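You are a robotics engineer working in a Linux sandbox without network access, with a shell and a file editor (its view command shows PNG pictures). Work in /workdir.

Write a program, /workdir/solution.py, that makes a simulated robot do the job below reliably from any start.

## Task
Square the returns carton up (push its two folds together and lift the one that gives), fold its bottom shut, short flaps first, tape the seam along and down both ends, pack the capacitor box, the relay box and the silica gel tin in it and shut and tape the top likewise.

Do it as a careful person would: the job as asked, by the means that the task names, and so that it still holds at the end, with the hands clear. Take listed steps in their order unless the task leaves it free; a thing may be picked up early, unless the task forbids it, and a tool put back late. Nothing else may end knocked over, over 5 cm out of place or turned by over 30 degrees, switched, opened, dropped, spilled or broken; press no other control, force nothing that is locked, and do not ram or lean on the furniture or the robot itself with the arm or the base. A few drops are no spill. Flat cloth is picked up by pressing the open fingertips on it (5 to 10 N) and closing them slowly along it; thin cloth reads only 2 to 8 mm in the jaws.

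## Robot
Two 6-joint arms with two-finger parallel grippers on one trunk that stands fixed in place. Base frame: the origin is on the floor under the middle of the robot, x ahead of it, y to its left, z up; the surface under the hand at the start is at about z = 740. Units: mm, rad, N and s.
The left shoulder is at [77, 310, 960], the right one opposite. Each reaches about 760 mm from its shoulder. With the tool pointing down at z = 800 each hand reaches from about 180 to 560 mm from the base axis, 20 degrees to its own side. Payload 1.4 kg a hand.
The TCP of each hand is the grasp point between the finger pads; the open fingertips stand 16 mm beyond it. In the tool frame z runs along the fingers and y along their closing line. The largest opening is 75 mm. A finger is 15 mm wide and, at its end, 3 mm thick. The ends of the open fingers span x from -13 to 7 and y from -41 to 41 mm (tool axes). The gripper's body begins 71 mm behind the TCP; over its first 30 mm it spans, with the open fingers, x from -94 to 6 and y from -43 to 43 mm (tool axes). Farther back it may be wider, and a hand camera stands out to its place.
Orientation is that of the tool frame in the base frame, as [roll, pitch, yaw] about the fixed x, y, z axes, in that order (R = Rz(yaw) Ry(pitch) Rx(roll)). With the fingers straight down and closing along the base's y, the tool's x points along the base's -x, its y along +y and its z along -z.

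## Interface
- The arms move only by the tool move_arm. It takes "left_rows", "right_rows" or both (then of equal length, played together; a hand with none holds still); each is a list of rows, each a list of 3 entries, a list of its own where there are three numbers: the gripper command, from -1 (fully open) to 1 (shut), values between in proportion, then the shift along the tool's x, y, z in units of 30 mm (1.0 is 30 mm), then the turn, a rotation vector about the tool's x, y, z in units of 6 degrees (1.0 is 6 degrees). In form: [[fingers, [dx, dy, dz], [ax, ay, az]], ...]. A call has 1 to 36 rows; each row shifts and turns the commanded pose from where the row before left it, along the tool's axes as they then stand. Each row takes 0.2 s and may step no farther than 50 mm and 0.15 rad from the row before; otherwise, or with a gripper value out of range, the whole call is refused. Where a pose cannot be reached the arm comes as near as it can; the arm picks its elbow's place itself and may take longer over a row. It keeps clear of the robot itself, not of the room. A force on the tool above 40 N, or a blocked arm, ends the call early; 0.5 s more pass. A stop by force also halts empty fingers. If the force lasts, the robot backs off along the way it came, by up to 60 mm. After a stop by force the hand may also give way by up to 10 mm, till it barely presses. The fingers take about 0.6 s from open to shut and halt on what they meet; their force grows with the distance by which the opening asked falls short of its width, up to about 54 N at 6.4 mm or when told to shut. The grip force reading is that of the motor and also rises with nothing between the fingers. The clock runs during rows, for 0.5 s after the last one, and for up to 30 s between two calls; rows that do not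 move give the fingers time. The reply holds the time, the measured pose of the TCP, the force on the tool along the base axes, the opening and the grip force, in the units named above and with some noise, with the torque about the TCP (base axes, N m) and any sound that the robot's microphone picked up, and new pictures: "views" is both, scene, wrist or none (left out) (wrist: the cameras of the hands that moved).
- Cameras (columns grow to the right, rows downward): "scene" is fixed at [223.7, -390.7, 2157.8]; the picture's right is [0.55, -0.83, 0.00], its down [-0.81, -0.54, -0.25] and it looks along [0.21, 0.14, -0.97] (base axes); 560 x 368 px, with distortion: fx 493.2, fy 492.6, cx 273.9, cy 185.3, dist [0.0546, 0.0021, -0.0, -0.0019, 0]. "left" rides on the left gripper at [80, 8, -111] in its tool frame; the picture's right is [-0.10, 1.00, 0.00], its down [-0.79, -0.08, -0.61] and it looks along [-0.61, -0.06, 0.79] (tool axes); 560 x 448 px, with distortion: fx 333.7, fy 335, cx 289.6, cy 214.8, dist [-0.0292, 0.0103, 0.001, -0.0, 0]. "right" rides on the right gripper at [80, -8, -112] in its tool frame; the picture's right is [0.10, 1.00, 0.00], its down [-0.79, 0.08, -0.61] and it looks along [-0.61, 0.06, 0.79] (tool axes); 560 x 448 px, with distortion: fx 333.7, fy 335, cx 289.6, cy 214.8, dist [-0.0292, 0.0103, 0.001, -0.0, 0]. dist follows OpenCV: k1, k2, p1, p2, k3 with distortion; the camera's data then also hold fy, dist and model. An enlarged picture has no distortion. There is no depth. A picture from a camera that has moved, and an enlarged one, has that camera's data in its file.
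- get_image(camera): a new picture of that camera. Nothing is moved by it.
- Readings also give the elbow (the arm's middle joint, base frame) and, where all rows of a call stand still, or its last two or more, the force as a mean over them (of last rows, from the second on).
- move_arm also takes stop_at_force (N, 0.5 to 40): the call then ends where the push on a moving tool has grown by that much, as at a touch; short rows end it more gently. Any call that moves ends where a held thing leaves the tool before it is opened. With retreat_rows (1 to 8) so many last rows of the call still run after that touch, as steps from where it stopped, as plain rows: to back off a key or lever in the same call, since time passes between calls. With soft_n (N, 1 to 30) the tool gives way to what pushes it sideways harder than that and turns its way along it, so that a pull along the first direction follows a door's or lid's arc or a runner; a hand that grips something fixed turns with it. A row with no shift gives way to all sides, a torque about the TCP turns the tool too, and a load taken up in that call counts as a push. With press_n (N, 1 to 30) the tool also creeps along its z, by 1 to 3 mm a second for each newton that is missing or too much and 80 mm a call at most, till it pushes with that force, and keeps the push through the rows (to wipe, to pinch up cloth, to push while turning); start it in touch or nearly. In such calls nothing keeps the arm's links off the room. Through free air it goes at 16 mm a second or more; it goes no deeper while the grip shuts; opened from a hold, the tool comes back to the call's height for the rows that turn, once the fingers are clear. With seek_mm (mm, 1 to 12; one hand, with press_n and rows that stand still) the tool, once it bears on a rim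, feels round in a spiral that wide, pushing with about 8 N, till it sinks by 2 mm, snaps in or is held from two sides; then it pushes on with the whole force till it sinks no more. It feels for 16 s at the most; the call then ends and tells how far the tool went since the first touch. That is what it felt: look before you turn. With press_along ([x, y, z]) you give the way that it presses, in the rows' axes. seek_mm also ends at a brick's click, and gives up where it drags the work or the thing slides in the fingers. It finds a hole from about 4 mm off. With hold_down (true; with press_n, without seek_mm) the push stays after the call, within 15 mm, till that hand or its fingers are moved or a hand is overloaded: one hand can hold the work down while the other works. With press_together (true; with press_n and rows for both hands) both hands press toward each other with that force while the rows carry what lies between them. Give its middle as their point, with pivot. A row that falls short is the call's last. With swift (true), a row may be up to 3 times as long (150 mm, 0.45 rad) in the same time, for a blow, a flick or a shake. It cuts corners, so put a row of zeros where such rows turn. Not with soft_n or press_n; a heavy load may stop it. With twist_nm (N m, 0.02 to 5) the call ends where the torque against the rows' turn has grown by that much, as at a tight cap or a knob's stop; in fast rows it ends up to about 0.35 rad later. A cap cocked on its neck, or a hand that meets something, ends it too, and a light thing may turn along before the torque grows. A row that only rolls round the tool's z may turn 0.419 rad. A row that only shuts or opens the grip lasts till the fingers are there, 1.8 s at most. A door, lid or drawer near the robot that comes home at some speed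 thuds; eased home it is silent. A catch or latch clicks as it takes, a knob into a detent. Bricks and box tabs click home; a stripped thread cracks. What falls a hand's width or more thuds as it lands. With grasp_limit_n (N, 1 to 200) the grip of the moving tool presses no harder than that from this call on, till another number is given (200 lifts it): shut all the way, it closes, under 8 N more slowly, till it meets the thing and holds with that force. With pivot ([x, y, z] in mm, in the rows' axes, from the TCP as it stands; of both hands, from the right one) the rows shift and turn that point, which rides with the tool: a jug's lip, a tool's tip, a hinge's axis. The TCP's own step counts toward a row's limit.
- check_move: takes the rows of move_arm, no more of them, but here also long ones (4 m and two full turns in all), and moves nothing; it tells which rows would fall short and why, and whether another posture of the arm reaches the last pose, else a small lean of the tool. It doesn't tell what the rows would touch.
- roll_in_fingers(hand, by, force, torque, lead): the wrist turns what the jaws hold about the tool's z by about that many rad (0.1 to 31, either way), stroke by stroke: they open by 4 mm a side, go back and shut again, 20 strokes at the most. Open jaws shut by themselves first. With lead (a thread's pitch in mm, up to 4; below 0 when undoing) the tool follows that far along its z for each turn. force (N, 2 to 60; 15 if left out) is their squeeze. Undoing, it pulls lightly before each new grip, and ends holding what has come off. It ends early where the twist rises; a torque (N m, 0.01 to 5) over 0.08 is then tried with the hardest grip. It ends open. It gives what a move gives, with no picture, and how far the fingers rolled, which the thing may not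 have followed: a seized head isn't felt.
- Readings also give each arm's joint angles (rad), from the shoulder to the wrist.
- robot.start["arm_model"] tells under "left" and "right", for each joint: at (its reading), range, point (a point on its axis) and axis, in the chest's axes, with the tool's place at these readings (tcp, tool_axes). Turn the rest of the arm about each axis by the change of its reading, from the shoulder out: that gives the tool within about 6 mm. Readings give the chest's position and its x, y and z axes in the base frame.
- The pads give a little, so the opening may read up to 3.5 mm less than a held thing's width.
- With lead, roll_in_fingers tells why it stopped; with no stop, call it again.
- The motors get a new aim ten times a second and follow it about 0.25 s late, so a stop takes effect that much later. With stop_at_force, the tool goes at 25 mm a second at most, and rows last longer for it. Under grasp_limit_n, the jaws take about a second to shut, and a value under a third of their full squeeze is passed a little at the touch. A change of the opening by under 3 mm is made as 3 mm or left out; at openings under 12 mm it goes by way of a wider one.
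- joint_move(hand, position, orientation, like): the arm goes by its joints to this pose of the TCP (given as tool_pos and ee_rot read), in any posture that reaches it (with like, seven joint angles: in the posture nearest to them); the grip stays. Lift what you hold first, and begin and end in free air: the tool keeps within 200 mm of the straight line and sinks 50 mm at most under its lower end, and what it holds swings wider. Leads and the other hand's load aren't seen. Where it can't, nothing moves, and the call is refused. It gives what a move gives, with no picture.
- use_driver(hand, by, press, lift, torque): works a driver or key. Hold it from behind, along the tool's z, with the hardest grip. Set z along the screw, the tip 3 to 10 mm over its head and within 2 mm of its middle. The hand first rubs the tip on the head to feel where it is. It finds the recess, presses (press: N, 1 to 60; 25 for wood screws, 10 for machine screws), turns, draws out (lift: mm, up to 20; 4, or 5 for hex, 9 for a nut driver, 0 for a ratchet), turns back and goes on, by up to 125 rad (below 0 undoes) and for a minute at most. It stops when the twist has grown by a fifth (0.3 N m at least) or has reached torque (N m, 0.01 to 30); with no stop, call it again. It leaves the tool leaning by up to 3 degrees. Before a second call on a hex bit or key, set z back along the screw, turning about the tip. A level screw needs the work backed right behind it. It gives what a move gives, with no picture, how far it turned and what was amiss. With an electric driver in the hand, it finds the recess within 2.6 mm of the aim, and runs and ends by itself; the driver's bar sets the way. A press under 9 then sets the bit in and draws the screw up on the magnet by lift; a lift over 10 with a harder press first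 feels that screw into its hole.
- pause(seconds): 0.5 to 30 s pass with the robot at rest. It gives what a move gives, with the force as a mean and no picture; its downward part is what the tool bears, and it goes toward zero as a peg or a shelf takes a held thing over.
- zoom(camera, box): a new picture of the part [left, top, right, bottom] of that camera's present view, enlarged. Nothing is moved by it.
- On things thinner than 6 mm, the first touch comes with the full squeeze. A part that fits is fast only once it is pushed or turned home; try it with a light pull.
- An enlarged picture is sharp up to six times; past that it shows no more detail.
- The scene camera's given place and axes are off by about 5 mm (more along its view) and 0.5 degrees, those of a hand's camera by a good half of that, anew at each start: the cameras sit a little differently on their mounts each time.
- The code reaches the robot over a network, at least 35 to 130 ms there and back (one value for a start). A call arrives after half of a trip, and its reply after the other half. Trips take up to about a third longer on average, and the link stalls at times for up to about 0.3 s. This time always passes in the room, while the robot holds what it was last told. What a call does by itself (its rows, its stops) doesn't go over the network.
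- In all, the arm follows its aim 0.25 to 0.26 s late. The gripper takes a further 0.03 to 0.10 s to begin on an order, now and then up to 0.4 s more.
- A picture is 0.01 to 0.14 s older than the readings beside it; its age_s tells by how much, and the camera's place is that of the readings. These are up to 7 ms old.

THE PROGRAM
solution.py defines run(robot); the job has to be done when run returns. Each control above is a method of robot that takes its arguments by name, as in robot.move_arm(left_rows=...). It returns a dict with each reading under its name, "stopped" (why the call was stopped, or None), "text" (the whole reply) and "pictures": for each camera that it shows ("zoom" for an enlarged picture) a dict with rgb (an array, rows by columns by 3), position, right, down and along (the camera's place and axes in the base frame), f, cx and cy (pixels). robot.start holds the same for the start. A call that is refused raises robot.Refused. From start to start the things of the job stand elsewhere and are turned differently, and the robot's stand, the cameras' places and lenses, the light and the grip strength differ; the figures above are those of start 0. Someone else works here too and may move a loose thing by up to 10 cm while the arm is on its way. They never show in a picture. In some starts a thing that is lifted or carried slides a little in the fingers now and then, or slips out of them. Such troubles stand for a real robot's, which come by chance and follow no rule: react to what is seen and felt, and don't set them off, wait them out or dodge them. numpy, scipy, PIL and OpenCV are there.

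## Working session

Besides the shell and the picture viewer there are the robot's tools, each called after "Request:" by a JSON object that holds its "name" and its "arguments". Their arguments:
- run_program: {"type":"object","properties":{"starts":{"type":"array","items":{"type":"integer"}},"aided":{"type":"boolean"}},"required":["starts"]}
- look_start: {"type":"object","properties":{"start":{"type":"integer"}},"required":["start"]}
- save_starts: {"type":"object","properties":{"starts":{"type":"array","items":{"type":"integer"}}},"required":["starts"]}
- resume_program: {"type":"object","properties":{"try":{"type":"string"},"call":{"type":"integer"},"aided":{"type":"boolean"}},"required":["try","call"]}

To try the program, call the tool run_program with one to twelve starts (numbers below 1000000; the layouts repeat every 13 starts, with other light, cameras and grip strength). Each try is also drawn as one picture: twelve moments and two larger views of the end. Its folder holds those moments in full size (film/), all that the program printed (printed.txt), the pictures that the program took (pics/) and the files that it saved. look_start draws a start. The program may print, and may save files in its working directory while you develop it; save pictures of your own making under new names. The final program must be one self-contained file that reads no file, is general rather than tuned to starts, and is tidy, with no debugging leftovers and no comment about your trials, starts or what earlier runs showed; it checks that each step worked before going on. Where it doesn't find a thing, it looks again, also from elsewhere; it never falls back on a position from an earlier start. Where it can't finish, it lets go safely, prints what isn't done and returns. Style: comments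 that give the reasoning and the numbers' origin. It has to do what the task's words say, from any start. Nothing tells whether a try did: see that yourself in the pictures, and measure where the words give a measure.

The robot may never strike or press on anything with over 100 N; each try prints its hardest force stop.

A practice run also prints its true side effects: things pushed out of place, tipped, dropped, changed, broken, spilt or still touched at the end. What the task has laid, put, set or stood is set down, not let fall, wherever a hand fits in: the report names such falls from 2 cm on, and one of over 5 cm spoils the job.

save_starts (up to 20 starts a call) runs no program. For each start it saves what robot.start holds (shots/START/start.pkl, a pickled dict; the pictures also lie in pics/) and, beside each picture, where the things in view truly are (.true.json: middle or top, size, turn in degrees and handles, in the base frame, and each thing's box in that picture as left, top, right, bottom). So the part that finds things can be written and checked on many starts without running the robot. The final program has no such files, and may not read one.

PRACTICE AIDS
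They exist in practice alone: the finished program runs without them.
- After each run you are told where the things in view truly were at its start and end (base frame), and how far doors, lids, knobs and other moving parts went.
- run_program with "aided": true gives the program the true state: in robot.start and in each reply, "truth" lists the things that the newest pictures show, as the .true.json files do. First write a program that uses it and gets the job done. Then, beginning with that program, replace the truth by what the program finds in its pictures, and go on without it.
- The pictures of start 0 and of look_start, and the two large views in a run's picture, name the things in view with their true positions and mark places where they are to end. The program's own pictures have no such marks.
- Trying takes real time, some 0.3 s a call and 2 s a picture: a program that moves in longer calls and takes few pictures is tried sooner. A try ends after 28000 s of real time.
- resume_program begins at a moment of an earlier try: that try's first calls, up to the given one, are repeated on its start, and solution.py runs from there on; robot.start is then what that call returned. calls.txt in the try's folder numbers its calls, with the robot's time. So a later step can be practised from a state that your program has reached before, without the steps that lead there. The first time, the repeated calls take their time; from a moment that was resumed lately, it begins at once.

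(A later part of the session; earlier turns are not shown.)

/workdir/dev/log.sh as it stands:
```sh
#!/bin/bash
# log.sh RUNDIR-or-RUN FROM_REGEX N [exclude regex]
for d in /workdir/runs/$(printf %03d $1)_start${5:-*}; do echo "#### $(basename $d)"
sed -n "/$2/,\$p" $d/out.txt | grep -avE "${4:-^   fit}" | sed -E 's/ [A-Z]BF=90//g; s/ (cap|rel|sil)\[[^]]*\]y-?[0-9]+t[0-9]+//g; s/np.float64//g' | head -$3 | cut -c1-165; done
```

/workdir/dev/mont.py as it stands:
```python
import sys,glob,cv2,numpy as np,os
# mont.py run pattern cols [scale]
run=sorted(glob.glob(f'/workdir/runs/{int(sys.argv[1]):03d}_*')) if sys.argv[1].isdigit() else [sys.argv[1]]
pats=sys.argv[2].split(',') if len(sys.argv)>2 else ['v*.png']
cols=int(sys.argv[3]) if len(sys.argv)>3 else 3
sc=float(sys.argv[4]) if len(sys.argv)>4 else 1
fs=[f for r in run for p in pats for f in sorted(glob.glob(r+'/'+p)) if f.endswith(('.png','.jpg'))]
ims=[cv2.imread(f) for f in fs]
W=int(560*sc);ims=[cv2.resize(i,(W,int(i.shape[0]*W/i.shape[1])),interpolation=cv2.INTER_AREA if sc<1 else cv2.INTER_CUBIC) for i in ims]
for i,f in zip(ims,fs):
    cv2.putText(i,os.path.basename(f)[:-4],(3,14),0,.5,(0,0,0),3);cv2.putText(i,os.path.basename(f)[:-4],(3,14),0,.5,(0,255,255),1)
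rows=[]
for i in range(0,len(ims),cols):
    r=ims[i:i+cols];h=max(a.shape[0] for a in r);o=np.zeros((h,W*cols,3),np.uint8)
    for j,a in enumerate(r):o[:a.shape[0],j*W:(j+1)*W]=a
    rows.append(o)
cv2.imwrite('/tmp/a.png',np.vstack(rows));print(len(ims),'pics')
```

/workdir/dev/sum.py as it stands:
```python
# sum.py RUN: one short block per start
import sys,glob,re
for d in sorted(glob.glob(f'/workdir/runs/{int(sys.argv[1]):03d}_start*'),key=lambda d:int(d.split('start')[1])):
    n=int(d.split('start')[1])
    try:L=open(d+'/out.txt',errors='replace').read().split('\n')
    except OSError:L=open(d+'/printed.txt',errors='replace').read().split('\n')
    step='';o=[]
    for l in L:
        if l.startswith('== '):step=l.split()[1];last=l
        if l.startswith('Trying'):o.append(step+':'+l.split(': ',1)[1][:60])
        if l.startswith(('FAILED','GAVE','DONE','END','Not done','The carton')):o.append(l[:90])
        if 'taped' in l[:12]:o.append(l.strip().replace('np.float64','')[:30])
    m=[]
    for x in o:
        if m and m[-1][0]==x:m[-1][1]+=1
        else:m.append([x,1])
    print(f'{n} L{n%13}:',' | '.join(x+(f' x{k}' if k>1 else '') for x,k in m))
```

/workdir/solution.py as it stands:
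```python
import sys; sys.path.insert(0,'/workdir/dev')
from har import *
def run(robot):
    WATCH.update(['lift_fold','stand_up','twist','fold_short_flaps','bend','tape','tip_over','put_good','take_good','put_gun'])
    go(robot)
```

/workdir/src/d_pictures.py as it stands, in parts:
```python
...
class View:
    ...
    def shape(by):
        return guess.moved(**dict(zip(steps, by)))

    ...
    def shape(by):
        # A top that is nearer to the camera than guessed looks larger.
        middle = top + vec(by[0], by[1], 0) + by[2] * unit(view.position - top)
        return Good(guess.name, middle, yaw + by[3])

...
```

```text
truly, parts that move: returns carton left bottom flap turns from 90 (shut) to 0 (open) degrees: 0 at the start, -4.5 to 128.6 on the way, 89.8 at the end; returns carton front bottom flap turns from 90 (shut) to 0 (open) degrees: 0 at the start, -12.9 to 90.3 on the way, 90.1 at the end; returns carton left wall turns from 90 (shut) to 0 (open) degrees: 2 at the start, 2 to 128.8 on the way, 88.8 at the end; returns carton back bottom flap turns from 90 (shut) to 0 (open) degrees: 0 at the start, -10.3 to 87.9 on the way, 87.9 at the end; returns carton back wall turns from 90 (shut) to 0 (open) degrees: 178 at the start, 51.2 to 178 on the way, 91.2 at the end; returns carton left top flap turns from 90 (shut) to 0 (open) degrees: 0 at the start, -1.6 to 1.4 on the way, -1 at the end; returns carton front top flap turns from 90 (shut) to 0 (open) degrees: 0 at the start, -4.5 to 7.1 on the way, -1.3 at the end; returns carton back top flap turns from 90 (shut) to 0 (open) degrees: 0 at the start, -0.1 to 17.5 on the way, 6.3 at the end

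start 46: the program ran to its end; ended at 258 s after 117 calls; force stops 1, the hardest at 40 N; side effects: w carton front bottom is still touched; picture: runs/071_start46/film.png
truly, at the start (base frame, mm): returns carton middle [315.0, -110.0, 742.0], turned -92.0 degrees; capacitor box middle [507.0, 168.0, 769.0], turned -67.0 degrees; returns carton inside top [271.0, -108.0, 828.0], turned -92.0 degrees; relay box middle [387.0, 141.0, 766.0], turned -81.0 degrees; silica gel tin middle [274.0, 119.0, 771.0], turned 143.0 degrees; returns board middle [385.0, 141.0, 744.0], turned -81.0 degrees; returns carton left wall middle [317.0, -74.0, 749.0], turned to 2.0 degrees (shut 90.0, open 0.0); returns carton left bottom flap middle [227.0, -71.0, 749.0], turned to 0.0 degrees (shut 90.0, open 0.0); returns carton left top flap middle [406.0, -78.0, 749.0], turned to 0.0 degrees (shut 90.0, open 0.0); returns carton front bottom flap middle [222.0, -106.0, 742.0], turned to 0.0 degrees (shut 90.0, open 0.0); returns carton front top flap middle [409.0, -113.0, 742.0], turned to 0.0 degrees (shut 90.0, open 0.0); returns carton back wall middle [309.0, -279.0, 752.0], turned to 178.0 degrees (shut 90.0, open 0.0); returns carton back bottom flap middle [215.0, -276.0, 752.0], turned to 0.0 degrees (shut 90.0, open 0.0); returns carton back top flap middle [403.0, -283.0, 752.0], turned to 0.0 degrees (shut 90.0, open 0.0)
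truly, at the end (base frame, mm): returns carton middle [385.0, -282.0, 877.0], turned -71.0 degrees; capacitor box middle [507.0, 168.0, 769.0], turned -67.0 degrees; returns carton inside top [461.0, -255.0, 932.0], turned -71.0 degrees; relay box middle [387.0, 141.0, 766.0], turned -81.0 degrees; silica gel tin middle [274.0, 119.0, 771.0], turned 143.0 degrees; returns carton front bottom flap middle [371.0, -287.0, 969.0], turned to -3.5 degrees (shut 90.0, open 0.0); returns carton left bottom flap middle [420.0, -179.0, 977.0], turned to 1.4 degrees (shut 90.0, open 0.0); returns carton back bottom flap middle [540.0, -302.0, 989.0], turned to 7.2 degrees (shut 90.0, open 0.0); returns carton left wall middle [432.0, -174.0, 888.0], turned to 65.4 degrees (shut 90.0, open 0.0); returns carton right bottom flap middle [500.0, -409.0, 975.0], turned to -1.3 degrees (shut 90.0, open 0.0); returns carton back wall middle [557.0, -296.0, 897.0], turned to 114.6 degrees (shut 90.0, open 0.0); returns carton right wall middle [511.0, -404.0, 886.0], turned to 65.4 degrees (shut 90.0, open 0.0); returns carton left top flap middle [443.0, -168.0, 799.0], turned to -1.3 degrees (shut 90.0, open 0.0); returns carton back top flap middle [568.0, -292.0, 804.0], turned to 1.0 degrees (shut 90.0, open 0.0); returns carton front top flap middle [397.0, -277.0, 784.0], turned to 0.1 degrees (shut 90.0, open 0.0); returns carton right top flap middle [522.0, -399.0, 797.0], turned to -0.0 degrees (shut 90.0, open 0.0)
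truly, parts that move: returns carton left wall turns from 90 (shut) to 0 (open) degrees: 2 at the start, 2 to 121 on the way, 65.4 at the end; returns carton left bottom flap turns from 90 (shut) to 0 (open) degrees: 0 at the start, 0 to 3.7 on the way, 1.4 at the end; returns carton left top flap turns from 90 (shut) to 0 (open) degrees: 0 at the start, -1.8 to 4.4 on the way, -1.3 at the end; returns carton front bottom flap turns from 90 (shut) to 0 (open) degrees: 0 at the start, -7.5 to 0.1 on the way, -3.5 at the end; returns carton front top flap turns from 90 (shut) to 0 (open) degrees: 0 at the start, -1.3 to 12.2 on the way, 0.1 at the end; returns carton back wall turns from 90 (shut) to 0 (open) degrees: 178 at the start, 59 to 178 on the way, 114.6 at the end; returns carton back bottom flap turns from 90 (shut) to 0 (open) degrees: 0 at the start, -9.7 to 22.1 on the way, 7.2 at the end; returns carton back top flap turns from 90 (shut) to 0 (open) degrees: 0 at the start, -0.6 to 1.5 on the way, 1 at the end

start 47: the program ran to its end; ended at 314 s after 127 calls; force stops 0; side effects: w carton front bottom is still touched; picture: runs/071_start47/film.png
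truly, at the start (base frame, mm): returns carton middle [435.0, -225.0, 742.0], turned -92.0 degrees; capacitor box middle [573.0, 7.0, 769.0], turned 3.0 degrees; returns carton inside top [390.0, -223.0, 828.0], turned -92.0 degrees; relay box middle [480.0, 104.0, 766.0], turned -108.0 degrees; silica gel tin middle [401.0, 76.0, 771.0], turned 65.0 degrees; returns carton front bottom flap middle [341.0, -221.0, 742.0], turned to 0.0 degrees (shut 90.0, open 0.0); returns carton left bottom flap middle [346.0, -186.0, 749.0], turned to 0.0 degrees (shut 90.0, open 0.0); returns carton back bottom flap middle [335.0, -391.0, 752.0], turned to 0.0 degrees (shut 90.0, open 0.0); returns carton left wall middle [436.0, -189.0, 749.0], turned to 2.0 degrees (shut 90.0, open 0.0); returns carton back wall middle [428.0, -394.0, 752.0], turned to 178.0 degrees (shut 90.0, open 0.0); returns carton left top flap middle [526.0, -193.0, 749.0], turned to 0.0 degrees (shut 90.0, open 0.0); returns carton front top flap middle [528.0, -228.0, 742.0], turned to 0.0 degrees (shut 90.0, open 0.0); returns carton back top flap middle [522.0, -398.0, 752.0], turned to 0.0 degrees (shut 90.0, open 0.0); returns board middle [478.0, 105.0, 744.0], turned -108.0 degrees
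truly, at the end (base frame, mm): returns carton middle [376.0, -277.0, 878.0], turned -86.0 degrees; capacitor box middle [573.0, 7.0, 769.0], turned 3.0 degrees; returns carton inside top [455.0, -272.0, 936.0], turned -86.0 degrees; relay box middle [480.0, 104.0, 766.0], turned -108.0 degrees; silica gel tin middle [401.0, 76.0, 771.0], turned 65.0 degrees; returns carton front bottom flap middle [359.0, -278.0, 970.0], turned to -3.3 degrees (shut 90.0, open 0.0); returns carton left bottom flap middle [437.0, -183.0, 980.0], turned to 1.5 degrees (shut 90.0, open 0.0); returns carton left wall middle [451.0, -181.0, 891.0], turned to 68.7 degrees (shut 90.0, open 0.0); returns carton back bottom flap middle [527.0, -329.0, 996.0], turned to -2.7 degrees (shut 90.0, open 0.0); returns carton right bottom flap middle [451.0, -425.0, 979.0], turned to -0.4 degrees (shut 90.0, open 0.0); returns carton back wall middle [540.0, -328.0, 903.0], turned to 111.3 degrees (shut 90.0, open 0.0); returns carton left top flap middle [465.0, -180.0, 802.0], turned to -0.0 degrees (shut 90.0, open 0.0); returns carton right wall middle [465.0, -424.0, 891.0], turned to 68.7 degrees (shut 90.0, open 0.0); returns carton front top flap middle [391.0, -276.0, 785.0], turned to 0.8 degrees (shut 90.0, open 0.0); returns carton back top flap middle [554.0, -327.0, 811.0], turned to 0.4 degrees (shut 90.0, open 0.0); returns carton right top flap middle [479.0, -423.0, 802.0], turned to 0.0 degrees (shut 90.0, open 0.0)
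truly, parts that move: returns carton front bottom flap turns from 90 (shut) to 0 (open) degrees: 0 at the start, -11 to 0.7 on the way, -3.3 at the end; returns carton left bottom flap turns from 90 (shut) to 0 (open) degrees: 0 at the start, -1.6 to 3.1 on the way, 1.5 at the end; returns carton back bottom flap turns from 90 (shut) to 0 (open) degrees: 0 at the start, -15.2 to 22 on the way, -2.7 at the end; returns carton left wall turns from 90 (shut) to 0 (open) degrees: 2 at the start, 2 to 126.9 on the way, 68.7 at the end; returns carton back wall turns from 90 (shut) to 0 (open) degrees: 178 at the start, 53.1 to 178 on the way, 111.3 at the end; returns carton left top flap turns from 90 (shut) to 0 (open) degrees: 0 at the start, 0 to 0 on the way, -0 at the end; returns carton front top flap turns from 90 (shut) to 0 (open) degrees: 0 at the start, -1.4 to 13.6 on the way, 0.8 at the end; returns carton back top flap turns from 90 (shut) to 0 (open) degrees: 0 at the start, -0.8 to 0.4 on the way, 0.4 at the end

start 48: the program ran to its end; ended at 125 s after 72 calls; force stops 0; side effects: none; picture: runs/071_start48/film.png
truly, at the start (base frame, mm): returns carton middle [453.0, -290.0, 742.0], turned -6.0 degrees; capacitor box middle [602.0, 11.0, 768.0], turned -33.0 degrees; returns carton inside top [449.0, -335.0, 828.0], turned -6.0 degrees; relay box middle [466.0, 74.0, 766.0], turned -95.0 degrees; silica gel tin middle [348.0, 63.0, 771.0], turned 110.0 degrees; returns carton left wall middle [418.0, -287.0, 749.0], turned to 2.0 degrees (shut 90.0, open 0.0); returns carton left bottom flap middle [409.0, -376.0, 749.0], turned to 0.0 degrees (shut 90.0, open 0.0); returns carton left top flap middle [427.0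, -197.0, 749.0], turned to 0.0 degrees (shut 90.0, open 0.0); returns carton front bottom flap middle [444.0, -384.0, 742.0], turned to 0.0 degrees (shut 90.0, open 0.0); returns carton front top flap middle [462.0, -197.0, 742.0], turned to 0.0 degrees (shut 90.0, open 0.0); returns board middle [464.0, 74.0, 744.0], turned -95.0 degrees; returns carton back wall middle [622.0, -307.0, 752.0], turned to 178.0 degrees (shut 90.0, open 0.0)
truly, at the end (base frame, mm): returns carton middle [416.0, -273.0, 742.0], turned -43.0 degrees; capacitor box middle [602.0, 11.0, 768.0], turned -33.0 degrees; returns carton inside top [386.0, -306.0, 828.0], turned -43.0 degrees; relay box middle [466.0, 74.0, 766.0], turned -95.0 degrees; silica gel tin middle [348.0, 63.0, 771.0], turned 110.0 degrees; red tape gun middle [504.0, -667.0, 769.0], turned 16.0 degrees; returns carton back bottom flap middle [477.0, -458.0, 752.0], turned to 0.0 degrees (shut 90.0, open 0.0); returns carton back wall middle [541.0, -389.0, 752.0], turned to 178.0 degrees (shut 90.0, open 0.0); returns carton front bottom flap middle [352.0, -342.0, 742.0], turned to 0.0 degrees (shut 90.0, open 0.0); returns carton left bottom flap middle [329.0, -315.0, 748.0], turned to 0.3 degrees (shut 90.0, open 0.0); returns carton back top flap middle [605.0, -320.0, 751.0], turned to 0.4 degrees (shut 90.0, open 0.0); returns board middle [464.0, 74.0, 744.0], turned -95.0 degrees; returns carton left wall middle [391.0, -249.0, 749.0], turned to 2.0 degrees (shut 90.0, open 0.0)
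truly, parts that move: returns carton left wall turns from 90 (shut) to 0 (open) degrees: 2 at the start, 2 to 2 on the way, 2 at the end; returns carton left bottom flap turns from 90 (shut) to 0 (open) degrees: 0 at the start, 0 to 0.4 on the way, 0.3 at the end; returns carton left top flap turns from 90 (shut) to 0 (open) degrees: 0 at the start, 0 to 0.4 on the way, 0.3 at the end; returns carton front bottom flap turns from 90 (shut) to 0 (open) degrees: 0 at the start, 0 to 0 on the way, 0 at the end; returns carton front top flap turns from 90 (shut) to 0 (open) degrees: 0 at the start, 0 to 0 on the way, -0 at the end; returns carton back wall turns from 90 (shut) to 0 (open) degrees: 178 at the start, 178 to 178 on the way, 178 at the end; returns carton back bottom flap turns from 90 (shut) to 0 (open) degrees: 0 at the start, 0 to 0 on the way, 0 at the end; returns carton back top flap turns from 90 (shut) to 0 (open) degrees: 0 at the start, 0 to 0.4 on the way, 0.4 at the end

start 49: the program ran to its end; ended at 282 s after 122 calls; force stops 2, the hardest at 43 N; side effects: none; picture: runs/071_start49/film.png
truly, at the start (base frame, mm): returns carton middle [425.0, -95.0, 742.0], turned -68.0 degrees; capacitor box middle [579.0, 131.0, 769.0], turned 138.0 degrees; returns carton inside top [383.0, -112.0, 828.0], turned -68.0 degrees; relay box middle [448.0, 200.0, 766.0], turned -92.0 degrees; silica gel tin middle [369.0, 128.0, 771.0], turned -112.0 degrees; returns carton left bottom flap middle [328.0, -96.0, 749.0], turned to 0.0 degrees (shut 90.0, open 0.0); returns carton front bottom flap middle [337.0, -130.0, 742.0], turned to 0.0 degrees (shut 90.0, open 0.0); returns carton left wall middle [412.0, -63.0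, 749.0], turned to 2.0 degrees (shut 90.0, open 0.0); returns carton back bottom flap middle [400.0, -288.0, 752.0], turned to 0.0 degrees (shut 90.0, open 0.0); returns carton left top flap middle [495.0, -30.0, 749.0], turned to 0.0 degrees (shut 90.0, open 0.0); returns carton front top flap middle [512.0, -61.0, 742.0], turned to 0.0 degrees (shut 90.0, open 0.0); returns carton back wall middle [487.0, -253.0, 752.0], turned to 178.0 degrees (shut 90.0, open 0.0); returns carton back top flap middle [574.0, -219.0, 752.0], turned to 0.0 degrees (shut 90.0, open 0.0); returns board middle [446.0, 200.0, 744.0], turned -92.0 degrees
truly, at the end (base frame, mm): returns carton middle [397.0, -152.0, 876.0], turned -68.0 degrees; capacitor box middle [579.0, 131.0, 769.0], turned 138.0 degrees; returns carton inside top [477.0, -119.0, 921.0], turned -68.0 degrees; relay box middle [448.0, 200.0, 766.0], turned -92.0 degrees; silica gel tin middle [369.0, 128.0, 771.0], turned -112.0 degrees; returns carton front bottom flap middle [396.0, -152.0, 970.0], turned to -1.5 degrees (shut 90.0, open 0.0); returns carton left bottom flap middle [441.0, -37.0, 958.0], turned to 36.6 degrees (shut 90.0, open 0.0); returns carton right bottom flap middle [526.0, -237.0, 966.0], turned to 1.5 degrees (shut 90.0, open 0.0); returns carton left wall middle [433.0, -12.0, 876.0], turned to 85.4 degrees (shut 90.0, open 0.0); returns board middle [446.0, 200.0, 744.0], turned -92.0 degrees; returns carton right wall middle [526.0, -238.0, 876.0], turned to 85.4 degrees (shut 90.0, open 0.0); returns carton front top flap middle [395.0, -153.0, 783.0], turned to -3.3 degrees (shut 90.0, open 0.0); returns carton left top flap middle [434.0, -13.0, 786.0], turned to 0.9 degrees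 (shut 90.0, open 0.0); returns carton right top flap middle [526.0, -238.0, 786.0], turned to -0.5 degrees (shut 90.0, open 0.0); red tape gun middle [499.0, -525.0, 769.0], turned -14.0 degrees; returns carton back bottom flap middle [560.0, -99.0, 970.0], turned to 3.0 degrees (shut 90.0, open 0.0)
truly, parts that move: returns carton left bottom flap turns from 90 (shut) to 0 (open) degrees: 0 at the start, -4.5 to 43.1 on the way, 36.6 at the end; returns carton front bottom flap turns from 90 (shut) to 0 (open) degrees: 0 at the start, -10.5 to 0.2 on the way, -1.5 at the end; returns carton left wall turns from 90 (shut) to 0 (open) degrees: 2 at the start, 2 to 125.2 on the way, 85.4 at the end; returns carton back bottom flap turns from 90 (shut) to 0 (open) degrees: 0 at the start, -10.9 to 17.3 on the way, 3 at the end; returns carton left top flap turns from 90 (shut) to 0 (open) degrees: 0 at the start, 0 to 3.2 on the way, 0.9 at the end; returns carton front top flap turns from 90 (shut) to 0 (open) degrees: 0 at the start, -3.6 to 6.1 on the way, -3.3 at the end; returns carton back wall turns from 90 (shut) to 0 (open) degrees: 178 at the start, 54.8 to 178 on the way, 94.6 at the end; returns carton back top flap turns from 90 (shut) to 0 (open) degrees: 0 at the start, -0.2 to 6.1 on the way, 5.9 at the end

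start 50: the program ran to its end; ended at 283 s after 121 calls; force stops 0; side effects: w carton left bottom is still touched; picture: runs/071_start50/film.png
truly, at the start (base frame, mm): returns carton middle [520.0, -140.0, 742.0], turned -90.0 degrees; capacitor box middle [646.0, 77.0, 769.0], turned -45.0 degrees; returns carton inside top [475.0, -140.0, 828.0], turned -90.0 degrees; relay box middle [532.0, 140.0, 766.0], turned -90.0 degrees; silica gel tin middle [417.0, 123.0, 771.0], turned 75.0 degrees; returns carton back bottom flap middle [426.0, -310.0, 752.0], turned to 0.0 degrees (shut 90.0, open 0.0); returns carton front bottom flap middle [426.0, -140.0, 742.0], turned to 0.0 degrees (shut 90.0, open 0.0); returns carton left bottom flap middle [430.0, -105.0, 749.0], turned to 0.0 degrees (shut 90.0, open 0.0); returns carton back wall middle [520.0, -310.0, 752.0], turned to 178.0 degrees (shut 90.0, open 0.0); returns carton left wall middle [520.0, -105.0, 749.0], turned to 2.0 degrees (shut 90.0, open 0.0); returns carton back top flap middle [614.0, -310.0, 752.0], turned to 0.0 degrees (shut 90.0, open 0.0); returns carton front top flap middle [614.0, -140.0, 742.0], turned to 0.0 degrees (shut 90.0, open 0.0); returns carton left top flap middle [610.0, -105.0, 749.0], turned to 0.0 degrees (shut 90.0, open 0.0); red tape gun middle [540.0, -580.0, 769.0], turned 0.0 degrees
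truly, at the end (base frame, mm): returns carton middle [317.0, -291.0, 875.0], turned -98.0 degrees; capacitor box middle [646.0, 77.0, 769.0], turned -45.0 degrees; returns carton inside top [401.0, -305.0, 924.0], turned -98.0 degrees; relay box middle [532.0, 140.0, 766.0], turned -90.0 degrees; silica gel tin middle [417.0, 123.0, 771.0], turned 75.0 degrees; returns carton front bottom flap middle [313.0, -293.0, 969.0], turned to 1.1 degrees (shut 90.0, open 0.0); returns carton left bottom flap middle [401.0, -225.0, 971.0], turned to 1.7 degrees (shut 90.0, open 0.0); returns carton left wall middle [406.0, -222.0, 881.0], turned to 61.5 degrees (shut 90.0, open 0.0); returns carton back bottom flap middle [447.0, -395.0, 973.0], turned to 7.4 degrees (shut 90.0, open 0.0); returns carton right bottom flap middle [363.0, -466.0, 964.0], turned to -1.4 degrees (shut 90.0, open 0.0); returns carton back wall middle [457.0, -394.0, 880.0], turned to 118.5 degrees (shut 90.0, open 0.0); returns carton right wall middle [368.0, -463.0, 874.0], turned to 61.5 degrees (shut 90.0, open 0.0); returns carton left top flap middle [411.0, -219.0, 792.0], turned to -1.3 degrees (shut 90.0, open 0.0); returns carton front top flap middle [322.0, -289.0, 782.0], turned to 0.1 degrees (shut 90.0, open 0.0); returns carton back top flap middle [461.0, -391.0, 786.0], turned to 0.9 degrees (shut 90.0, open 0.0); returns carton right top flap middle [373.0, -460.0, 784.0], turned to 0.1 degrees (shut 90.0, open 0.0)
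truly, parts that move: returns carton back bottom flap turns from 90 (shut) to 0 (open) degrees: 0 at the start, -10.1 to 21.9 on the way, 7.4 at the end; returns carton front bottom flap turns from 90 (shut) to 0 (open) degrees: 0 at the start, 0 to 3.4 on the way, 1.1 at the end; returns carton left bottom flap turns from 90 (shut) to 0 (open) degrees: 0 at the start, 0 to 2.7 on the way, 1.7 at the end; returns carton back wall turns from 90 (shut) to 0 (open) degrees: 178 at the start, 59.1 to 178 on the way, 118.5 at the end; returns carton left wall turns from 90 (shut) to 0 (open) degrees: 2 at the start, 2 to 120.9 on the way, 61.5 at the end; returns carton back top flap turns from 90 (shut) to 0 (open) degrees: 0 at the start, -0.4 to 1.5 on the way, 0.9 at the end; returns carton front top flap turns from 90 (shut) to 0 (open) degrees: 0 at the start, 0 to 13.5 on the way, 0.1 at the end; returns carton left top flap turns from 90 (shut) to 0 (open) degrees: 0 at the start, -1.5 to 3 on the way, -1.3 at the end

start 51: the program ran to its end; ended at 482 s after 243 calls; force stops 0; side effects: none; picture: runs/071_start51/film.png
truly, at the start (base frame, mm): returns carton middle [480.0, -142.0, 742.0], turned -91.0 degrees; capacitor box middle [714.0, 235.0, 765.0], turned -141.0 degrees; returns carton inside top [435.0, -142.0, 828.0], turned -91.0 degrees; relay box middle [562.0, 145.0, 766.0], turned -66.0 degrees; silica gel tin middle [528.0, 26.0, 768.0], turned 131.0 degrees; returns carton left bottom flap middle [390.0, -106.0, 749.0], turned to 0.0 degrees (shut 90.0, open 0.0); returns carton front bottom flap middle [386.0, -141.0, 742.0], turned to 0.0 degrees (shut 90.0, open 0.0); returns carton back bottom flap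 middle [384.0, -311.0, 752.0], turned to 0.0 degrees (shut 90.0, open 0.0); returns carton left wall middle [480.0, -107.0, 749.0], turned to 2.0 degrees (shut 90.0, open 0.0); returns carton back wall middle [478.0, -312.0, 752.0], turned to 178.0 degrees (shut 90.0, open 0.0); returns carton left top flap middle [570.0, -108.0, 749.0], turned to 0.0 degrees (shut 90.0, open 0.0); returns carton front top flap middle [573.0, -143.0, 742.0], turned to 0.0 degrees (shut 90.0, open 0.0); returns carton back top flap middle [571.0, -313.0, 752.0], turned to 0.0 degrees (shut 90.0, open 0.0)
truly, at the end (base frame, mm): returns carton middle [359.0, -186.0, 870.0], turned -13.0 degrees; capacitor box middle [714.0, 235.0, 765.0], turned -141.0 degrees; returns carton inside top [376.0, -104.0, 919.0], turned -13.0 degrees; relay box middle [562.0, 146.0, 766.0], turned -67.0 degrees; silica gel tin middle [531.0, 36.0, 770.0], turned 136.0 degrees; returns carton left wall middle [318.0, -121.0, 872.0], turned to 37.6 degrees (shut 90.0, open 0.0); returns carton left bottom flap middle [318.0, -130.0, 961.0], turned to 7.3 degrees (shut 90.0, open 0.0); returns carton back wall middle [513.0, -111.0, 878.0], turned to 142.4 degrees (shut 90.0, open 0.0); returns carton left top flap middle [321.0, -116.0, 782.0], turned to -0.1 degrees (shut 90.0, open 0.0); returns carton back bottom flap middle [511.0, -115.0, 972.0], turned to -0.8 degrees (shut 90.0, open 0.0); returns carton back top flap middle [516.0, -106.0, 785.0], turned to -0.1 degrees (shut 90.0, open 0.0); returns carton front bottom flap middle [354.0, -199.0, 962.0], turned to -10.9 degrees (shut 90.0, open 0.0); returns carton front top flap middle [357.0, -201.0, 780.0], turned to -27.5 degrees (shut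 90.0, open 0.0); returns carton right wall middle [554.0, -177.0, 876.0], turned to 37.6 degrees (shut 90.0, open 0.0); returns carton right bottom flap middle [551.0, -181.0, 966.0], turned to 0.5 degrees (shut 90.0, open 0.0); returns carton right top flap middle [556.0, -172.0, 787.0], turned to 0.6 degrees (shut 90.0, open 0.0)
truly, parts that move: returns carton left bottom flap turns from 90 (shut) to 0 (open) degrees: 0 at the start, -2.2 to 10.7 on the way, 7.3 at the end; returns carton front bottom flap turns from 90 (shut) to 0 (open) degrees: 0 at the start, -26.6 to 0.7 on the way, -10.9 at the end; returns carton back bottom flap turns from 90 (shut) to 0 (open) degrees: 0 at the start, -12.3 to 13.5 on the way, -0.8 at the end; returns carton left wall turns from 90 (shut) to 0 (open) degrees: 2 at the start, 2 to 124.7 on the way, 37.6 at the end; returns carton back wall turns from 90 (shut) to 0 (open) degrees: 178 at the start, 55.3 to 178 on the way, 142.4 at the end; returns carton left top flap turns from 90 (shut) to 0 (open) degrees: 0 at the start, -0.1 to 0 on the way, -0.1 at the end; returns carton front top flap turns from 90 (shut) to 0 (open) degrees: 0 at the start, -50.5 to 5.5 on the way, -27.5 at the end; returns carton back top flap turns from 90 (shut) to 0 (open) degrees: 0 at the start, -0.3 to 0 on the way, -0.1 at the end
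```

```bash
cd /workdir; python3 dev/sum.py 71
```

```text
39 L0: 7:a pose is out of the left arm's reach. x5 | GAVE UP tape the bottom | END t=447
40 L1: 2:a flap is not in the jaws. x2 | 3:a flap is not in the jaws. x2 | 3:a pose is out of the left arm's reach. x3 | GAVE UP square it up | END t=304
41 L2: 2:an arm was stopped on its way. x5 | GAVE UP stand it up | END t=187
42 L3: 2:the carton has been moved. | 3:the carton has been moved. x5 | GAVE UP square it up | END t=239
43 L4: 3:a pose is out of the left arm's reach. x5 | GAVE UP square it up | END t=158
44 L5: 7:an arm was stopped on its way. | 7:the carton could not be brought to where the hands can work  x4 | GAVE UP tape the bottom | END t=807
46 L7: 3:the carton has been moved. | 3:a flap is not in the jaws. | 3:the carton has been moved. | 3:a flap is not in the jaws. x2 | GAVE UP square it up | END t=257
47 L8: 2:an arm was stopped on its way. x3 | 3:a flap is not in the jaws. x5 | GAVE UP square it up | END t=314
48 L9: 1:the hands cannot get at the carton to shift it. x5 | GAVE UP open the carton | END t=120
49 L10: 4:a short flap is blocked. x2 | 4:the carton is not in the shape that it should have. x3 | GAVE UP fold the bottom's short flaps | END t=278
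50 L11: 2:an arm was stopped on its way. x2 | 3:the carton has been moved. x3 | 3:a finger met a flap's edge. x2 | GAVE UP square it up | END t=283
51 L12: 4:a short flap stands open. | 4:the carton could not be brought to where the hands can work  x4 | GAVE UP fold the bottom's short flaps | END t=482
```

```bash
cd /workdir; X='^   fit|land|slide|lift_fold|back_off'; dev/log.sh 71 '== 2' 22 "$X" 41;  dev/log.sh 71 '== 2' 30 "$X" 42; dev/log.sh 71 '== 2' 30 "$X" 40
```

```text
#### 071_start41
== 2 stand it up call=55 t=102 real=174 cpu=9
   grip right (-30, -30, 1) 17.005198212702098 [ 455. -185.  876.]
   | right hand out of reach, approached as far as the arm can: row 14 (row 14: the arm would meet the robot's body; short by 5.0 mm and 0.07 rad)
Trying to stand it up: an arm was stopped on its way.
  look t=115 C(371,-287,y-8,p0,s69)
   T  [ 374 -246  742] y-8 t0 mid=[ 368. -286.] LW=62
   grip right (-30, -30, 1) 15.35088450864337 [ 455. -185.  876.]
   | right hand out of reach, approached as far as the arm can: row 25 (row 25: the arm would meet the robot's body; short by 8.0 mm and 0.105 rad)
Trying to stand it up: an arm was stopped on its way.
  look t=134 C(370,-287,y-8,p0,s68)
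   T  [ 374 -246  742] y-8 t0 mid=[ 368. -286.] LW=62
   grip right (-30, -30, 1) 15.514318395983606 [ 455. -185.  876.]
   | right hand out of reach, approached as far as the arm can: row 30 (row 30: the arm would meet the robot's body; short by 13.0 mm and 0.105 rad)
Trying to stand it up: an arm was stopped on its way.
  look t=154 C(369,-287,y-8,p0,s68)
   T  [ 374 -246  742] y-8 t0 mid=[ 368. -286.] LW=62
   grip right (-30, -30, 1) 17.823556731572452 [ 455. -185.  876.]
   | right hand out of reach, approached as far as the arm can: row 28 (row 28: the arm would meet the robot's body; short by 20.0 mm and 0.122 rad)
Trying to stand it up: an arm was stopped on its way.
  look t=175 C(370,-287,y-8,p0,s68)
   T  [ 374 -246  742] y-8 t0 mid=[ 368. -286.] LW=62
   grip right (-30, -30, 1) 17.01689725309987 [ 455. -185.  876.]
#### 071_start42
== 2 stand it up call=58 t=106 real=171 cpu=7
   grip right (90, 45, -1) 22.015128763912717 [ 455. -185.  876.]
Trying to stand it up: the carton has been moved.
  look t=126 C(480,-226,y1,p0,s60)
   T  [ 474 -176  742] y1 t0 mid=[ 475. -223.] LW=56
   grip right (-30, -30, 1) 19.91570151929718 [ 455. -185.  876.]
  take_flaps:102 t=140 | r [ 381 -305  894] e=[1 1 3] F=[-2  0  0] w=56.0
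  take_flaps:103 t=143 | r [ 380 -306  894] e=[0 0 3] F=[-1 -1  3] w=2.8
  stand_up:179 t=149 | r [ 534 -237  994] e=[12  1 13] F=[ 3 -2  9] w=2.8
   T  KBF=22 [ 400 -166  872] y7 t85 mid=[ 484. -189.] FTF=15 LW=67 RBF=-6
  leave_flaps:112 t=151 | r [ 526 -239  988] e=[ 6 -1  7] F=[1 0 7] w=29.6
  leave_flaps:113 t=152 | r [ 496 -216 1026] e=[ 0 -2 -1] F=[ 1  0 -1] w=29.8
  look t=157 C(448,-190,y7,p90,s64)
   T  KBF=7 [ 360 -162  876] y8 t90 mid=[ 444. -184.] LW=67
== 3 square it up call=79 t=157 real=242 cpu=14
   grip (2, 30, -75, -1, 0) -3.08470787169086
   grip (0, 85, 0, -1, -13) 23.196465348109683
Trying to square it up: the carton has been moved.
  look t=173 C(448,-190,y7,p90,s64)
   T  KBF=7 [ 360 -162  876] y8 t90 mid=[ 444. -184.] LW=67
   grip (2, 30, -75, -1, 0) -3.08470787169086
   grip (0, 85, 0, -1, -13) 23.196465348109683
Trying to square it up: the carton has been moved.
  look t=191 C(448,-190,y7,p90,s64)
   T  KBF=7 [ 360 -162  876] y8 t90 mid=[ 444. -184.] LW=67
   grip (2, 30, -75, -1, 0) -5.181298596311211
   grip (0, 85, 15, -1, -13) 23.196465348109683
Trying to square it up: the carton has been moved.
  look t=210 C(448,-190,y7,p90,s64)
   T  KBF=7 [ 360 -162  876] y8 t90 mid=[ 444. -184.] LW=67
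#### 071_start40
== 2 stand it up call=69 t=135 real=213 cpu=10
   grip right (-60, -45, 1) 20.717368898586606 [ 455. -185.  876.]
  take_flaps:102 t=150 | r [ 398 -327  900] e=[-1 -1 -1] F=[-2  1  2] w=56.4
  take_flaps:103 t=152 | r [ 399 -326  899] e=[ 0  0 -2] F=[0 0 1] w=1.5
   | stopped in row 14 (right hand): the held thing left the tool; the commanded pose is now the measured one
  stand_up:179 STOP t=156 | r [ 403 -296 1038] e=[0 0 0] F=[-1 -1 -1]
   T  [ 415 -218  742] y14 t0 mid=[ 425. -259.] LW=60
Trying to stand it up: a flap is not in the jaws.
  look t=165 C(437,-256,y14,p0,s63)
   T  [ 415 -218  742] y14 t0 mid=[ 425. -259.] LW=60
   grip right (60, 30, -1) 19.12729989757185 [ 455. -185.  876.]
  take_flaps:102 t=188 | r [ 334 -253  895] e=[1 0 0] F=[ 0 -1  0] w=56.6
  take_flaps:103 t=190 | r [ 335 -253  895] e=[ 2 -1 -1] F=[0 0 1] w=33.8
Trying to stand it up: a flap is not in the jaws.
  let_go:40 t=193 | r [ 335 -252  895] e=[ 2  0 -1] F=[ 0 -1  0] w=48.8
   | right hand out of reach, approached as far as the arm can: row 7 (row 7: the arm would meet the robot's body; short by 6.0 mm and 0.0 rad)
  look t=200 C(431,-240,y18,p0,s60)
   T  [ 405 -198  742] y18 t0 mid=[ 420. -243.] LW=56
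   grip right (-30, 0, -1) 13.645882373679497 [ 455. -185.  876.]
  take_flaps:102 t=210 | r [ 357 -342  890] e=[-3  1  0] F=[0 0 1] w=56.0
  take_flaps:103 t=213 | r [ 359 -344  892] e=[-1 -1  2] F=[1 1 2] w=2.9
  stand_up:179 t=219 | r [ 526 -239  986] e=[ 5 -3  6] F=[1 1 5] w=2.7
   T  KBF=16 [ 380 -182  874] y9 t82 mid=[ 466. -196.] FTF=6 LW=71
  leave_flaps:112 t=221 | r [ 521 -237  980] e=[ 1 -1  0] F=[1 0 1] w=29.6
  leave_flaps:113 t=222 | r [ 498 -240 1031] e=[ 0 -1 -2] F=[0 1 0] w=29.6
  look t=226 C(448,-197,y-0,p90,s70)
   T  [ 353 -170  876] y0 t90 mid=[ 435. -198.] LW=71
== 3 square it up call=108 t=226 real=353 cpu=27
   grip (2, 30, -75, -1, 0) -5.402619605000439
   grip (0, 85, 0, -1, -13) 23.196465348109683
```

```bash
cd /workdir; grep -ahE "grip \(2|^  look t.*p90,s[67]" runs/071_start{39,43,44,46,47,49,50,51}/out.txt | head -40 | cut -c1-70 | paste - - | uniq | head -20; grep -a "fit" runs/071_start42/out.txt | tail -6; ls runs/071_start42/*.jpg | tail -3
```

```text
  look t=130 C(424,-197,y10,p90,s66)	   grip (2, 60, -60, -1, 0) 2.0698463305443227
  look t=129 C(434,-246,y3,p90,s76)	   grip (2, 100, -60, -1, 0) -6.145365955764021
  look t=134 C(433,-246,y3,p90,s76)	   grip (2, 100, -60, -1, 0) -6.581690728242563
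  look t=143 C(433,-246,y3,p90,s76)	   grip (2, 100, -60, -1, 0) -6.84436356913335
  look t=150 C(433,-246,y3,p90,s76)	   grip (2, 100, -60, -1, 0) -8.9257558563187
  look t=156 C(433,-246,y3,p90,s76)	   grip (2, 100, -60, -1, 0) -8.9257558563187
  look t=101 C(443,-184,y10,p90,s73)	   grip (2, 30, -60, -1, 12) 3.791757458543742
  look t=132 C(444,-230,y9,p90,s69)	   grip (2, 30, -75, -1, 0) -3.084707871691087
  look t=148 C(447,-245,y6,p90,s65)	   grip (2, 100, -75, -1, 0) -9.83396117831723
  look t=180 C(453,-271,y12,p90,s64)	   grip (2, 100, -60, -1, 0) -9.079299483381941
  look t=202 C(449,-278,y11,p90,s62)	   grip (2, 100, -75, -1, 0) -9.921822890379007
  look t=239 C(460,-288,y16,p90,s75)	   grip (2, 100, -75, -1, 0) -8.622040963439698
   grip (2, 60, -60, -1, 0) -0.17646420723596634	   grip (2, 60, -60, -1, 0) -2.176887105989806
   grip (2, 30, -75, -1, 0) -5.181298596311267	   grip (2, 100, -60, -1, 0) -7.855855075057322
  look t=294 C(441,-265,y4,p90,s72)	   grip (2, 100, -75, -1, 0) -7.907139678068173
  look t=133 C(442,-193,y10,p90,s74)	   grip (2, 60, -60, -1, 0) 1.8725342149683684
  look t=222 C(495,-204,y13,p90,s78)	  look t=160 C(442,-199,y5,p90,s71)
   grip (2, 30, -75, -1, 0) -3.084707871691087	  look t=177 C(429,-216,y8,p90,s63)
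   grip (2, 30, -75, -1, 0) -3.084707871691087	  look t=201 C(432,-232,y5,p90,s63)
   grip (2, 30, -75, -1, 0) -5.18129859631118	  look t=225 C(416,-294,y-3,p90,s61)
   fit v024_fit C(448,-190,y7,p90,s64) 0.170
   fit v025_fit G(503,-675,y-9) 0.130
   fit v026_fit C(449,-189,y7,p90,s64) 0.272
   fit v027_fit C(448,-190,y7,p90,s64) 0.172
   fit v028_fit G(504,-675,y-9) 0.125
   fit v029_fit C(447,-199,y7,p90,s64) 0.282
runs/071_start42/v027_fit.jpg
runs/071_start42/v028_fit.jpg
runs/071_start42/v029_fit.jpg
```

```bash
cd /workdir; python3 dev/mont.py 71 'x' 1 2>/dev/null; python3 - <<'E'
import cv2,numpy as np
ims=[cv2.imread(f'/workdir/runs/071_start42/{n}') for n in('v027_fit.jpg','v029_fit.jpg')]
ims=[cv2.resize(i,(int(i.shape[1]*420/i.shape[0]),420)) for i in ims]
cv2.imwrite('/tmp/a.png',np.hstack(ims))
E
```

```text
(no output)
```

View /tmp/a.png

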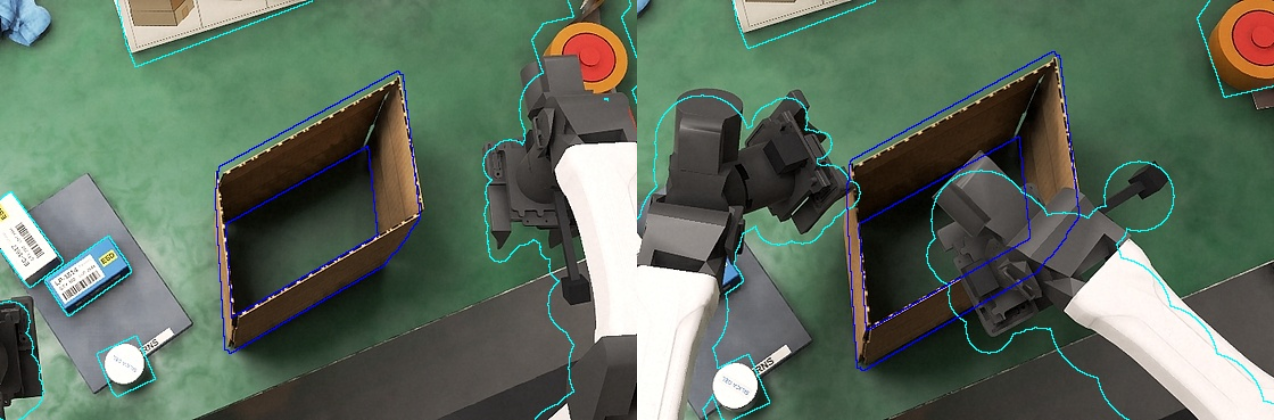

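```bash
cd /workdir; for s in 39 41 43 47 51; do echo "# $s"; sed -n '/== 1/,/== 3/p' runs/071_start$s/out.txt | grep -aA1 -E "lift_fold:(8[6-9]|9[0-2])" | grep -av '^--' | sed -E 's/ e=\[[^]]*\]//g' | paste - - | cut -c1-175 | tail -3; done; grep -n "wait(5)" -B3 -A3 src/g_folding.py | head -3; grep -ah "wait\|pause" runs/05[1-6]_start6/solution.py dev/sq.py dev/steps.py | head
```

```text
# 39
  lift_fold:88 t=87 | l [365 -70 739] F=[-2  4  4] | r [ 383 -242  890] F=[-2 -3  6]	   T  [ 367 -188  744] y4 t1 mid=[ 364. -150.] LW=117
  lift_fold:90 t=98 | l [366 -72 740] F=[-1  4  4] | r [ 387 -356  897] F=[-2  0  0]	   T  [ 366 -190  742] y3 t0 mid=[ 367. -206.] LW=79
  lift_fold:91 t=100 | l [372 -56 764] F=[ 1 -2 -1] | r [ 389 -424  907] F=[-1  0  0]	   T  [ 367 -190  742] y2 t0 mid=[ 369. -233.] LW=59
# 41
  lift_fold:88 t=86 | l [ 385 -132  753] F=[-1 10 10] | r [ 378 -301  891] F=[-2 -4  4]	   T  [ 373 -249  746] y-7 t2 mid=[ 378. -208.] LTF=5 LW=119
  lift_fold:90 t=97 | l [ 389 -138  753] F=[-2  6  5] | r [ 363 -412  900] F=[0 0 1]	   T  [ 374 -245  742] y-8 t0 mid=[ 372. -261.] LW=79
  lift_fold:91 t=99 | l [ 395 -124  776] F=[ 1 -1 -1] | r [ 354 -480  910] F=[-1  0  0]	   T  [ 374 -246  742] y-8 t0 mid=[ 368. -286.] LW=62
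# 43
  lift_fold:88 t=86 | l [ 418 -142  755] F=[-3  8  7] | r [ 426 -296  887] F=[ 1 -2  2]	   T  LW=130
  lift_fold:90 t=98 | l [ 420 -146  756] F=[1 1 1] | r [ 438 -436  915] F=[-4 -2 16]	   T  LW=83
  lift_fold:91 t=100 | l [ 418 -125  776] F=[ 1 -1 -1] | r [ 424 -487  907] F=[0 0 0]	   T  LW=71
# 47
  lift_fold:88 t=56 | l [437 -90 747] F=[-4 11 11] | r [ 442 -254  887] F=[-1 -4  0]	   T  [ 433 -225  748] y-1 t3 mid=[ 434. -174.] LW=127
  lift_fold:90 t=67 | l [441 -94 749] F=[-1  5  4] | r [ 438 -372  897] F=[-2  0 -1]	   T  [ 433 -223  742] y-2 t0 mid=[ 433. -230.] LW=85
  lift_fold:91 t=69 | l [440 -73 770] F=[ 1  0 -2] | r [ 434 -441  907] F=[0 1 0]	   T  [ 433 -223  742] y-2 t0 mid=[ 432. -247.] LW=74
# 51
  lift_fold:88 t=59 | l [481   1 744] F=[0 3 4] | r [ 485 -166  888] F=[-1 -3  0]	   T  [ 480 -139  750] y0 t3 mid=[480. -91.] LW=125
  lift_fold:90 t=70 | l [480  -3 744] F=[-2  2  1] | r [ 483 -282  900] F=[-2 -1  0]	   T  [ 482 -133  742] y0 t0 mid=[ 482. -141.] LW=84
  lift_fold:91 t=73 | l [477  16 767] F=[ 2  0 -1] | r [ 482 -351  907] F=[0 0 0]	   T  [ 482 -133  742] y0 t0 mid=[ 482. -162.] LW=70
86-        if gave or MOCK:
87-            # A crease keeps some 60 % of a bend that is held, so the walls are taken beyond square.
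88-            arms.move(*[arc(angle) for angle in range(43, 119, 3)], step=12)
    a.move({'right':a.shifted('right',40*Z)},step=5);state(a,'off');a.robot.pause(seconds=1);state(a,'off')
```

```bash
cd /workdir; X='^   fit|land|slide|lift_fold|back_off|leave_fl|take_fl'; dev/log.sh 71 '== 3' 22 "$X" 49;  dev/log.sh 71 '== 3' 24 "$X" 51; grep -aE "^== |shove|look" runs/071_start39/out.txt | cut -c1-70 | sed -n '1,22p'
```

```text
#### 071_start49
== 3 square it up call=64 t=133 real=215 cpu=10
   grip (2, 60, -60, -1, 0) 1.8725342149683684
   grip (0, 85, 0, -1, -13) 23.196465348109683
WARN reach left 0.01 [-36.5  55.5  37.1  35.9 -36.6  25.4]
WARN reach left 0.01 [-36.5  55.5  37.1  35.9 -36.6  25.4]
WARN reach left 0.0 [-36.5  56.1  34.8  37.6 -36.6  25.4]
  twist:136 t=148 | l [512 -82 993] e=[ 5 -3  2] F=[ 3 -3  2] w=2.7 | r [ 404 -328  979] e=[-9 -1 -2] F=[ 0  2 -1] w=2.7
   T  [ 401 -247  880] y10 t87 mid=[ 463. -187.] FBF=-9 LBF=-4 LW=124
  twist:138 t=164 | l [ 536 -127  989] e=[ 4 -2  4] F=[ 2 -1  1] w=2.7 | r [ 382 -285  977] e=[-6 -3  1] F=[ 0 -1  4] w=2.5
   T  [ 380 -205  878] y10 t88 mid=[ 465. -187.] FBF=-10 LW=92
  look t=173 C(457,-189,y10,p90,s86)
   T  [ 366 -199  876] y9 t90 mid=[ 452. -189.] LW=88
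== 4 fold the bottom's short flaps call=78 t=173 real=300 cpu=13
   grip (75, 20, 30) 6.235846074786139
   grip (75, 20, 30) 8.809118712007773
   | stopped in row 23 (left hand): the force on the tool passed its limit at 43 N (the readings are from after the stop); the commanded pose is now the measured one
  fold_short_flaps:218 STOP t=184 | l [466 -61 979] e=[0 0 0] F=[0 2 2] | r [ 537 -324  987] e=[0 0 0] F=[-1 -2  2]
   T  KTF=4 [ 407 -216  876] y14 t90 mid=[ 492. -198.] LW=88
Trying to fold the bottom's short flaps: a short flap is blocked.
  look t=195 C(485,-192,y15,p90,s84)
   T  [ 396 -205  876] y15 t90 mid=[ 482. -190.] LW=85
   grip (30, 20, 30) 1.8324427259518075
#### 071_start51
== 3 square it up call=48 t=102 real=171 cpu=9
   grip (2, 30, -60, -1, 12) 7.271387689540234
   grip (0, 85, 0, -1, -13) 21.899754197793044
  twist:136 t=117 | l [ 511 -112  993] e=[-3 -3  2] F=[ 2 -4  2] w=2.7 | r [ 413 -329  980] e=[ 0 -2 -1] F=[-1  2 -4] w=2.7
   T  KBF=8 [ 401 -246  882] y14 t88 mid=[ 460. -183.] FBF=-6 LW=123
  twist:138 t=132 | l [ 536 -157  991] e=[-2 -3  5] F=[0 0 3] w=2.7 | r [ 389 -282  976] e=[ 0 -1  0] F=[ 2 -1  3] w=2.7
   T  KBF=8 [ 379 -205  878] y13 t88 mid=[ 464. -185.] FBF=-6 LW=90
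  look t=140 C(460,-183,y14,p90,s91)
   T  [ 373 -204  876] y14 t90 mid=[ 458. -186.] LW=88
== 4 fold the bottom's short flaps call=62 t=140 real=244 cpu=11
   grip (90, 20, 30) 7.779784303171262
   grip (90, 20, 40) 2.0816059709650947
  fold_short_flaps:218 t=155 | l [ 447 -121  891] e=[ 2 -2  3] F=[ 1 -3  3] | r [ 485 -240  902] e=[10  7 14] F=[-2 -4 12]
   T  KBF=-5 [ 407 -121  863] y51 t68 mid=[ 468. -181.] FBF=-26 FTF=-50 LBF=11 LW=5 RBF=5
  fold_short_flaps:220 t=179 | l [ 439 -107  974] e=[-3  3 -4] F=[ 0  0 -2] | r [ 476 -256  976] e=[ 0  1 -2] F=[-1  1 -1]
   T  [ 378 -136  926] y57 t69 mid=[ 460. -158.] FBF=-15 FTF=-28 LBF=10 LW=18 RBF=4
  look t=184 C(467,-142,y-87,p90,s137)
   T  [ 375 -140  872] y56 t87 mid=[ 461. -137.] FBF=-12 FTF=-28 LBF=7 LW=35
      folded 3 [0.1 0.1 0.1 0.1 0.1 0.1 0.1 0.1 0.  0.1 0.  0.1 0.  0.  0.  0.  0. ] [0 0 0 0 0 0 0 0 0 0 0 0 0 0 0 0 0]
Trying to fold the bottom's short flaps: a short flap stands open.
  look t=190 C(467,-142,y-86,p90,s137)
   T  [ 375 -140  872] y56 t87 mid=[ 461. -137.] FBF=-12 FTF=-28 LBF=7 LW=35
  shove C(455,-185,y11,p90,s137) -> C(461,-165,y-34,p90,s137) [(array([ 93., -89., 151.]), array([ 0.4,  0.7, -0.5])), (array([ 93.,  89., 151.]), array([-0.4, -0.3,
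  look t=209 C(464,-144,y-83,p90,s137)
== 0 find the things call=0 t=0 real=0 cpu=1
== 1 open the carton call=15 t=24 real=37 cpu=3
  shove C(380,-300,y2,p0,s2) -> C(380,-300,y2,p0,s2) [(array([-130.,  
  look t=57 C(380,-299,y2,p0,s2)
  look t=103 C(374,-239,y3,p0,s61)
== 2 stand it up call=54 t=103 real=169 cpu=7
  look t=130 C(424,-197,y10,p90,s66)
== 3 square it up call=65 t=130 real=209 cpu=9
  look t=170 C(458,-207,y10,p90,s90)
== 4 fold the bottom's short flaps call=79 t=170 real=292 cpu=11
  look t=209 C(465,-217,y9,p90,s88)
== 5 fold the bottom's far flap call=89 t=209 real=354 cpu=13
  look t=262 C(465,-222,y9,p90,s89)
== 6 fold the bottom's near flap call=109 t=262 real=456 cpu=14
  look t=298 C(464,-220,y8,p90,s87)
== 7 tape the bottom call=123 t=298 real=512 cpu=15
  shove C(455,-240,y39,p90,s87) -> C(455,-240,y39,p90,s87) [(array([-1
  look t=323 C(453,-247,y42,p90,s87)
  look t=346 C(453,-247,y42,p90,s87)
  look t=352 C(453,-247,y42,p90,s87)
  shove C(455,-185,y39,p90,s87) -> C(455,-185,y39,p90,s87) [(array([-9
  look t=381 C(475,-210,y34,p90,s87)
```

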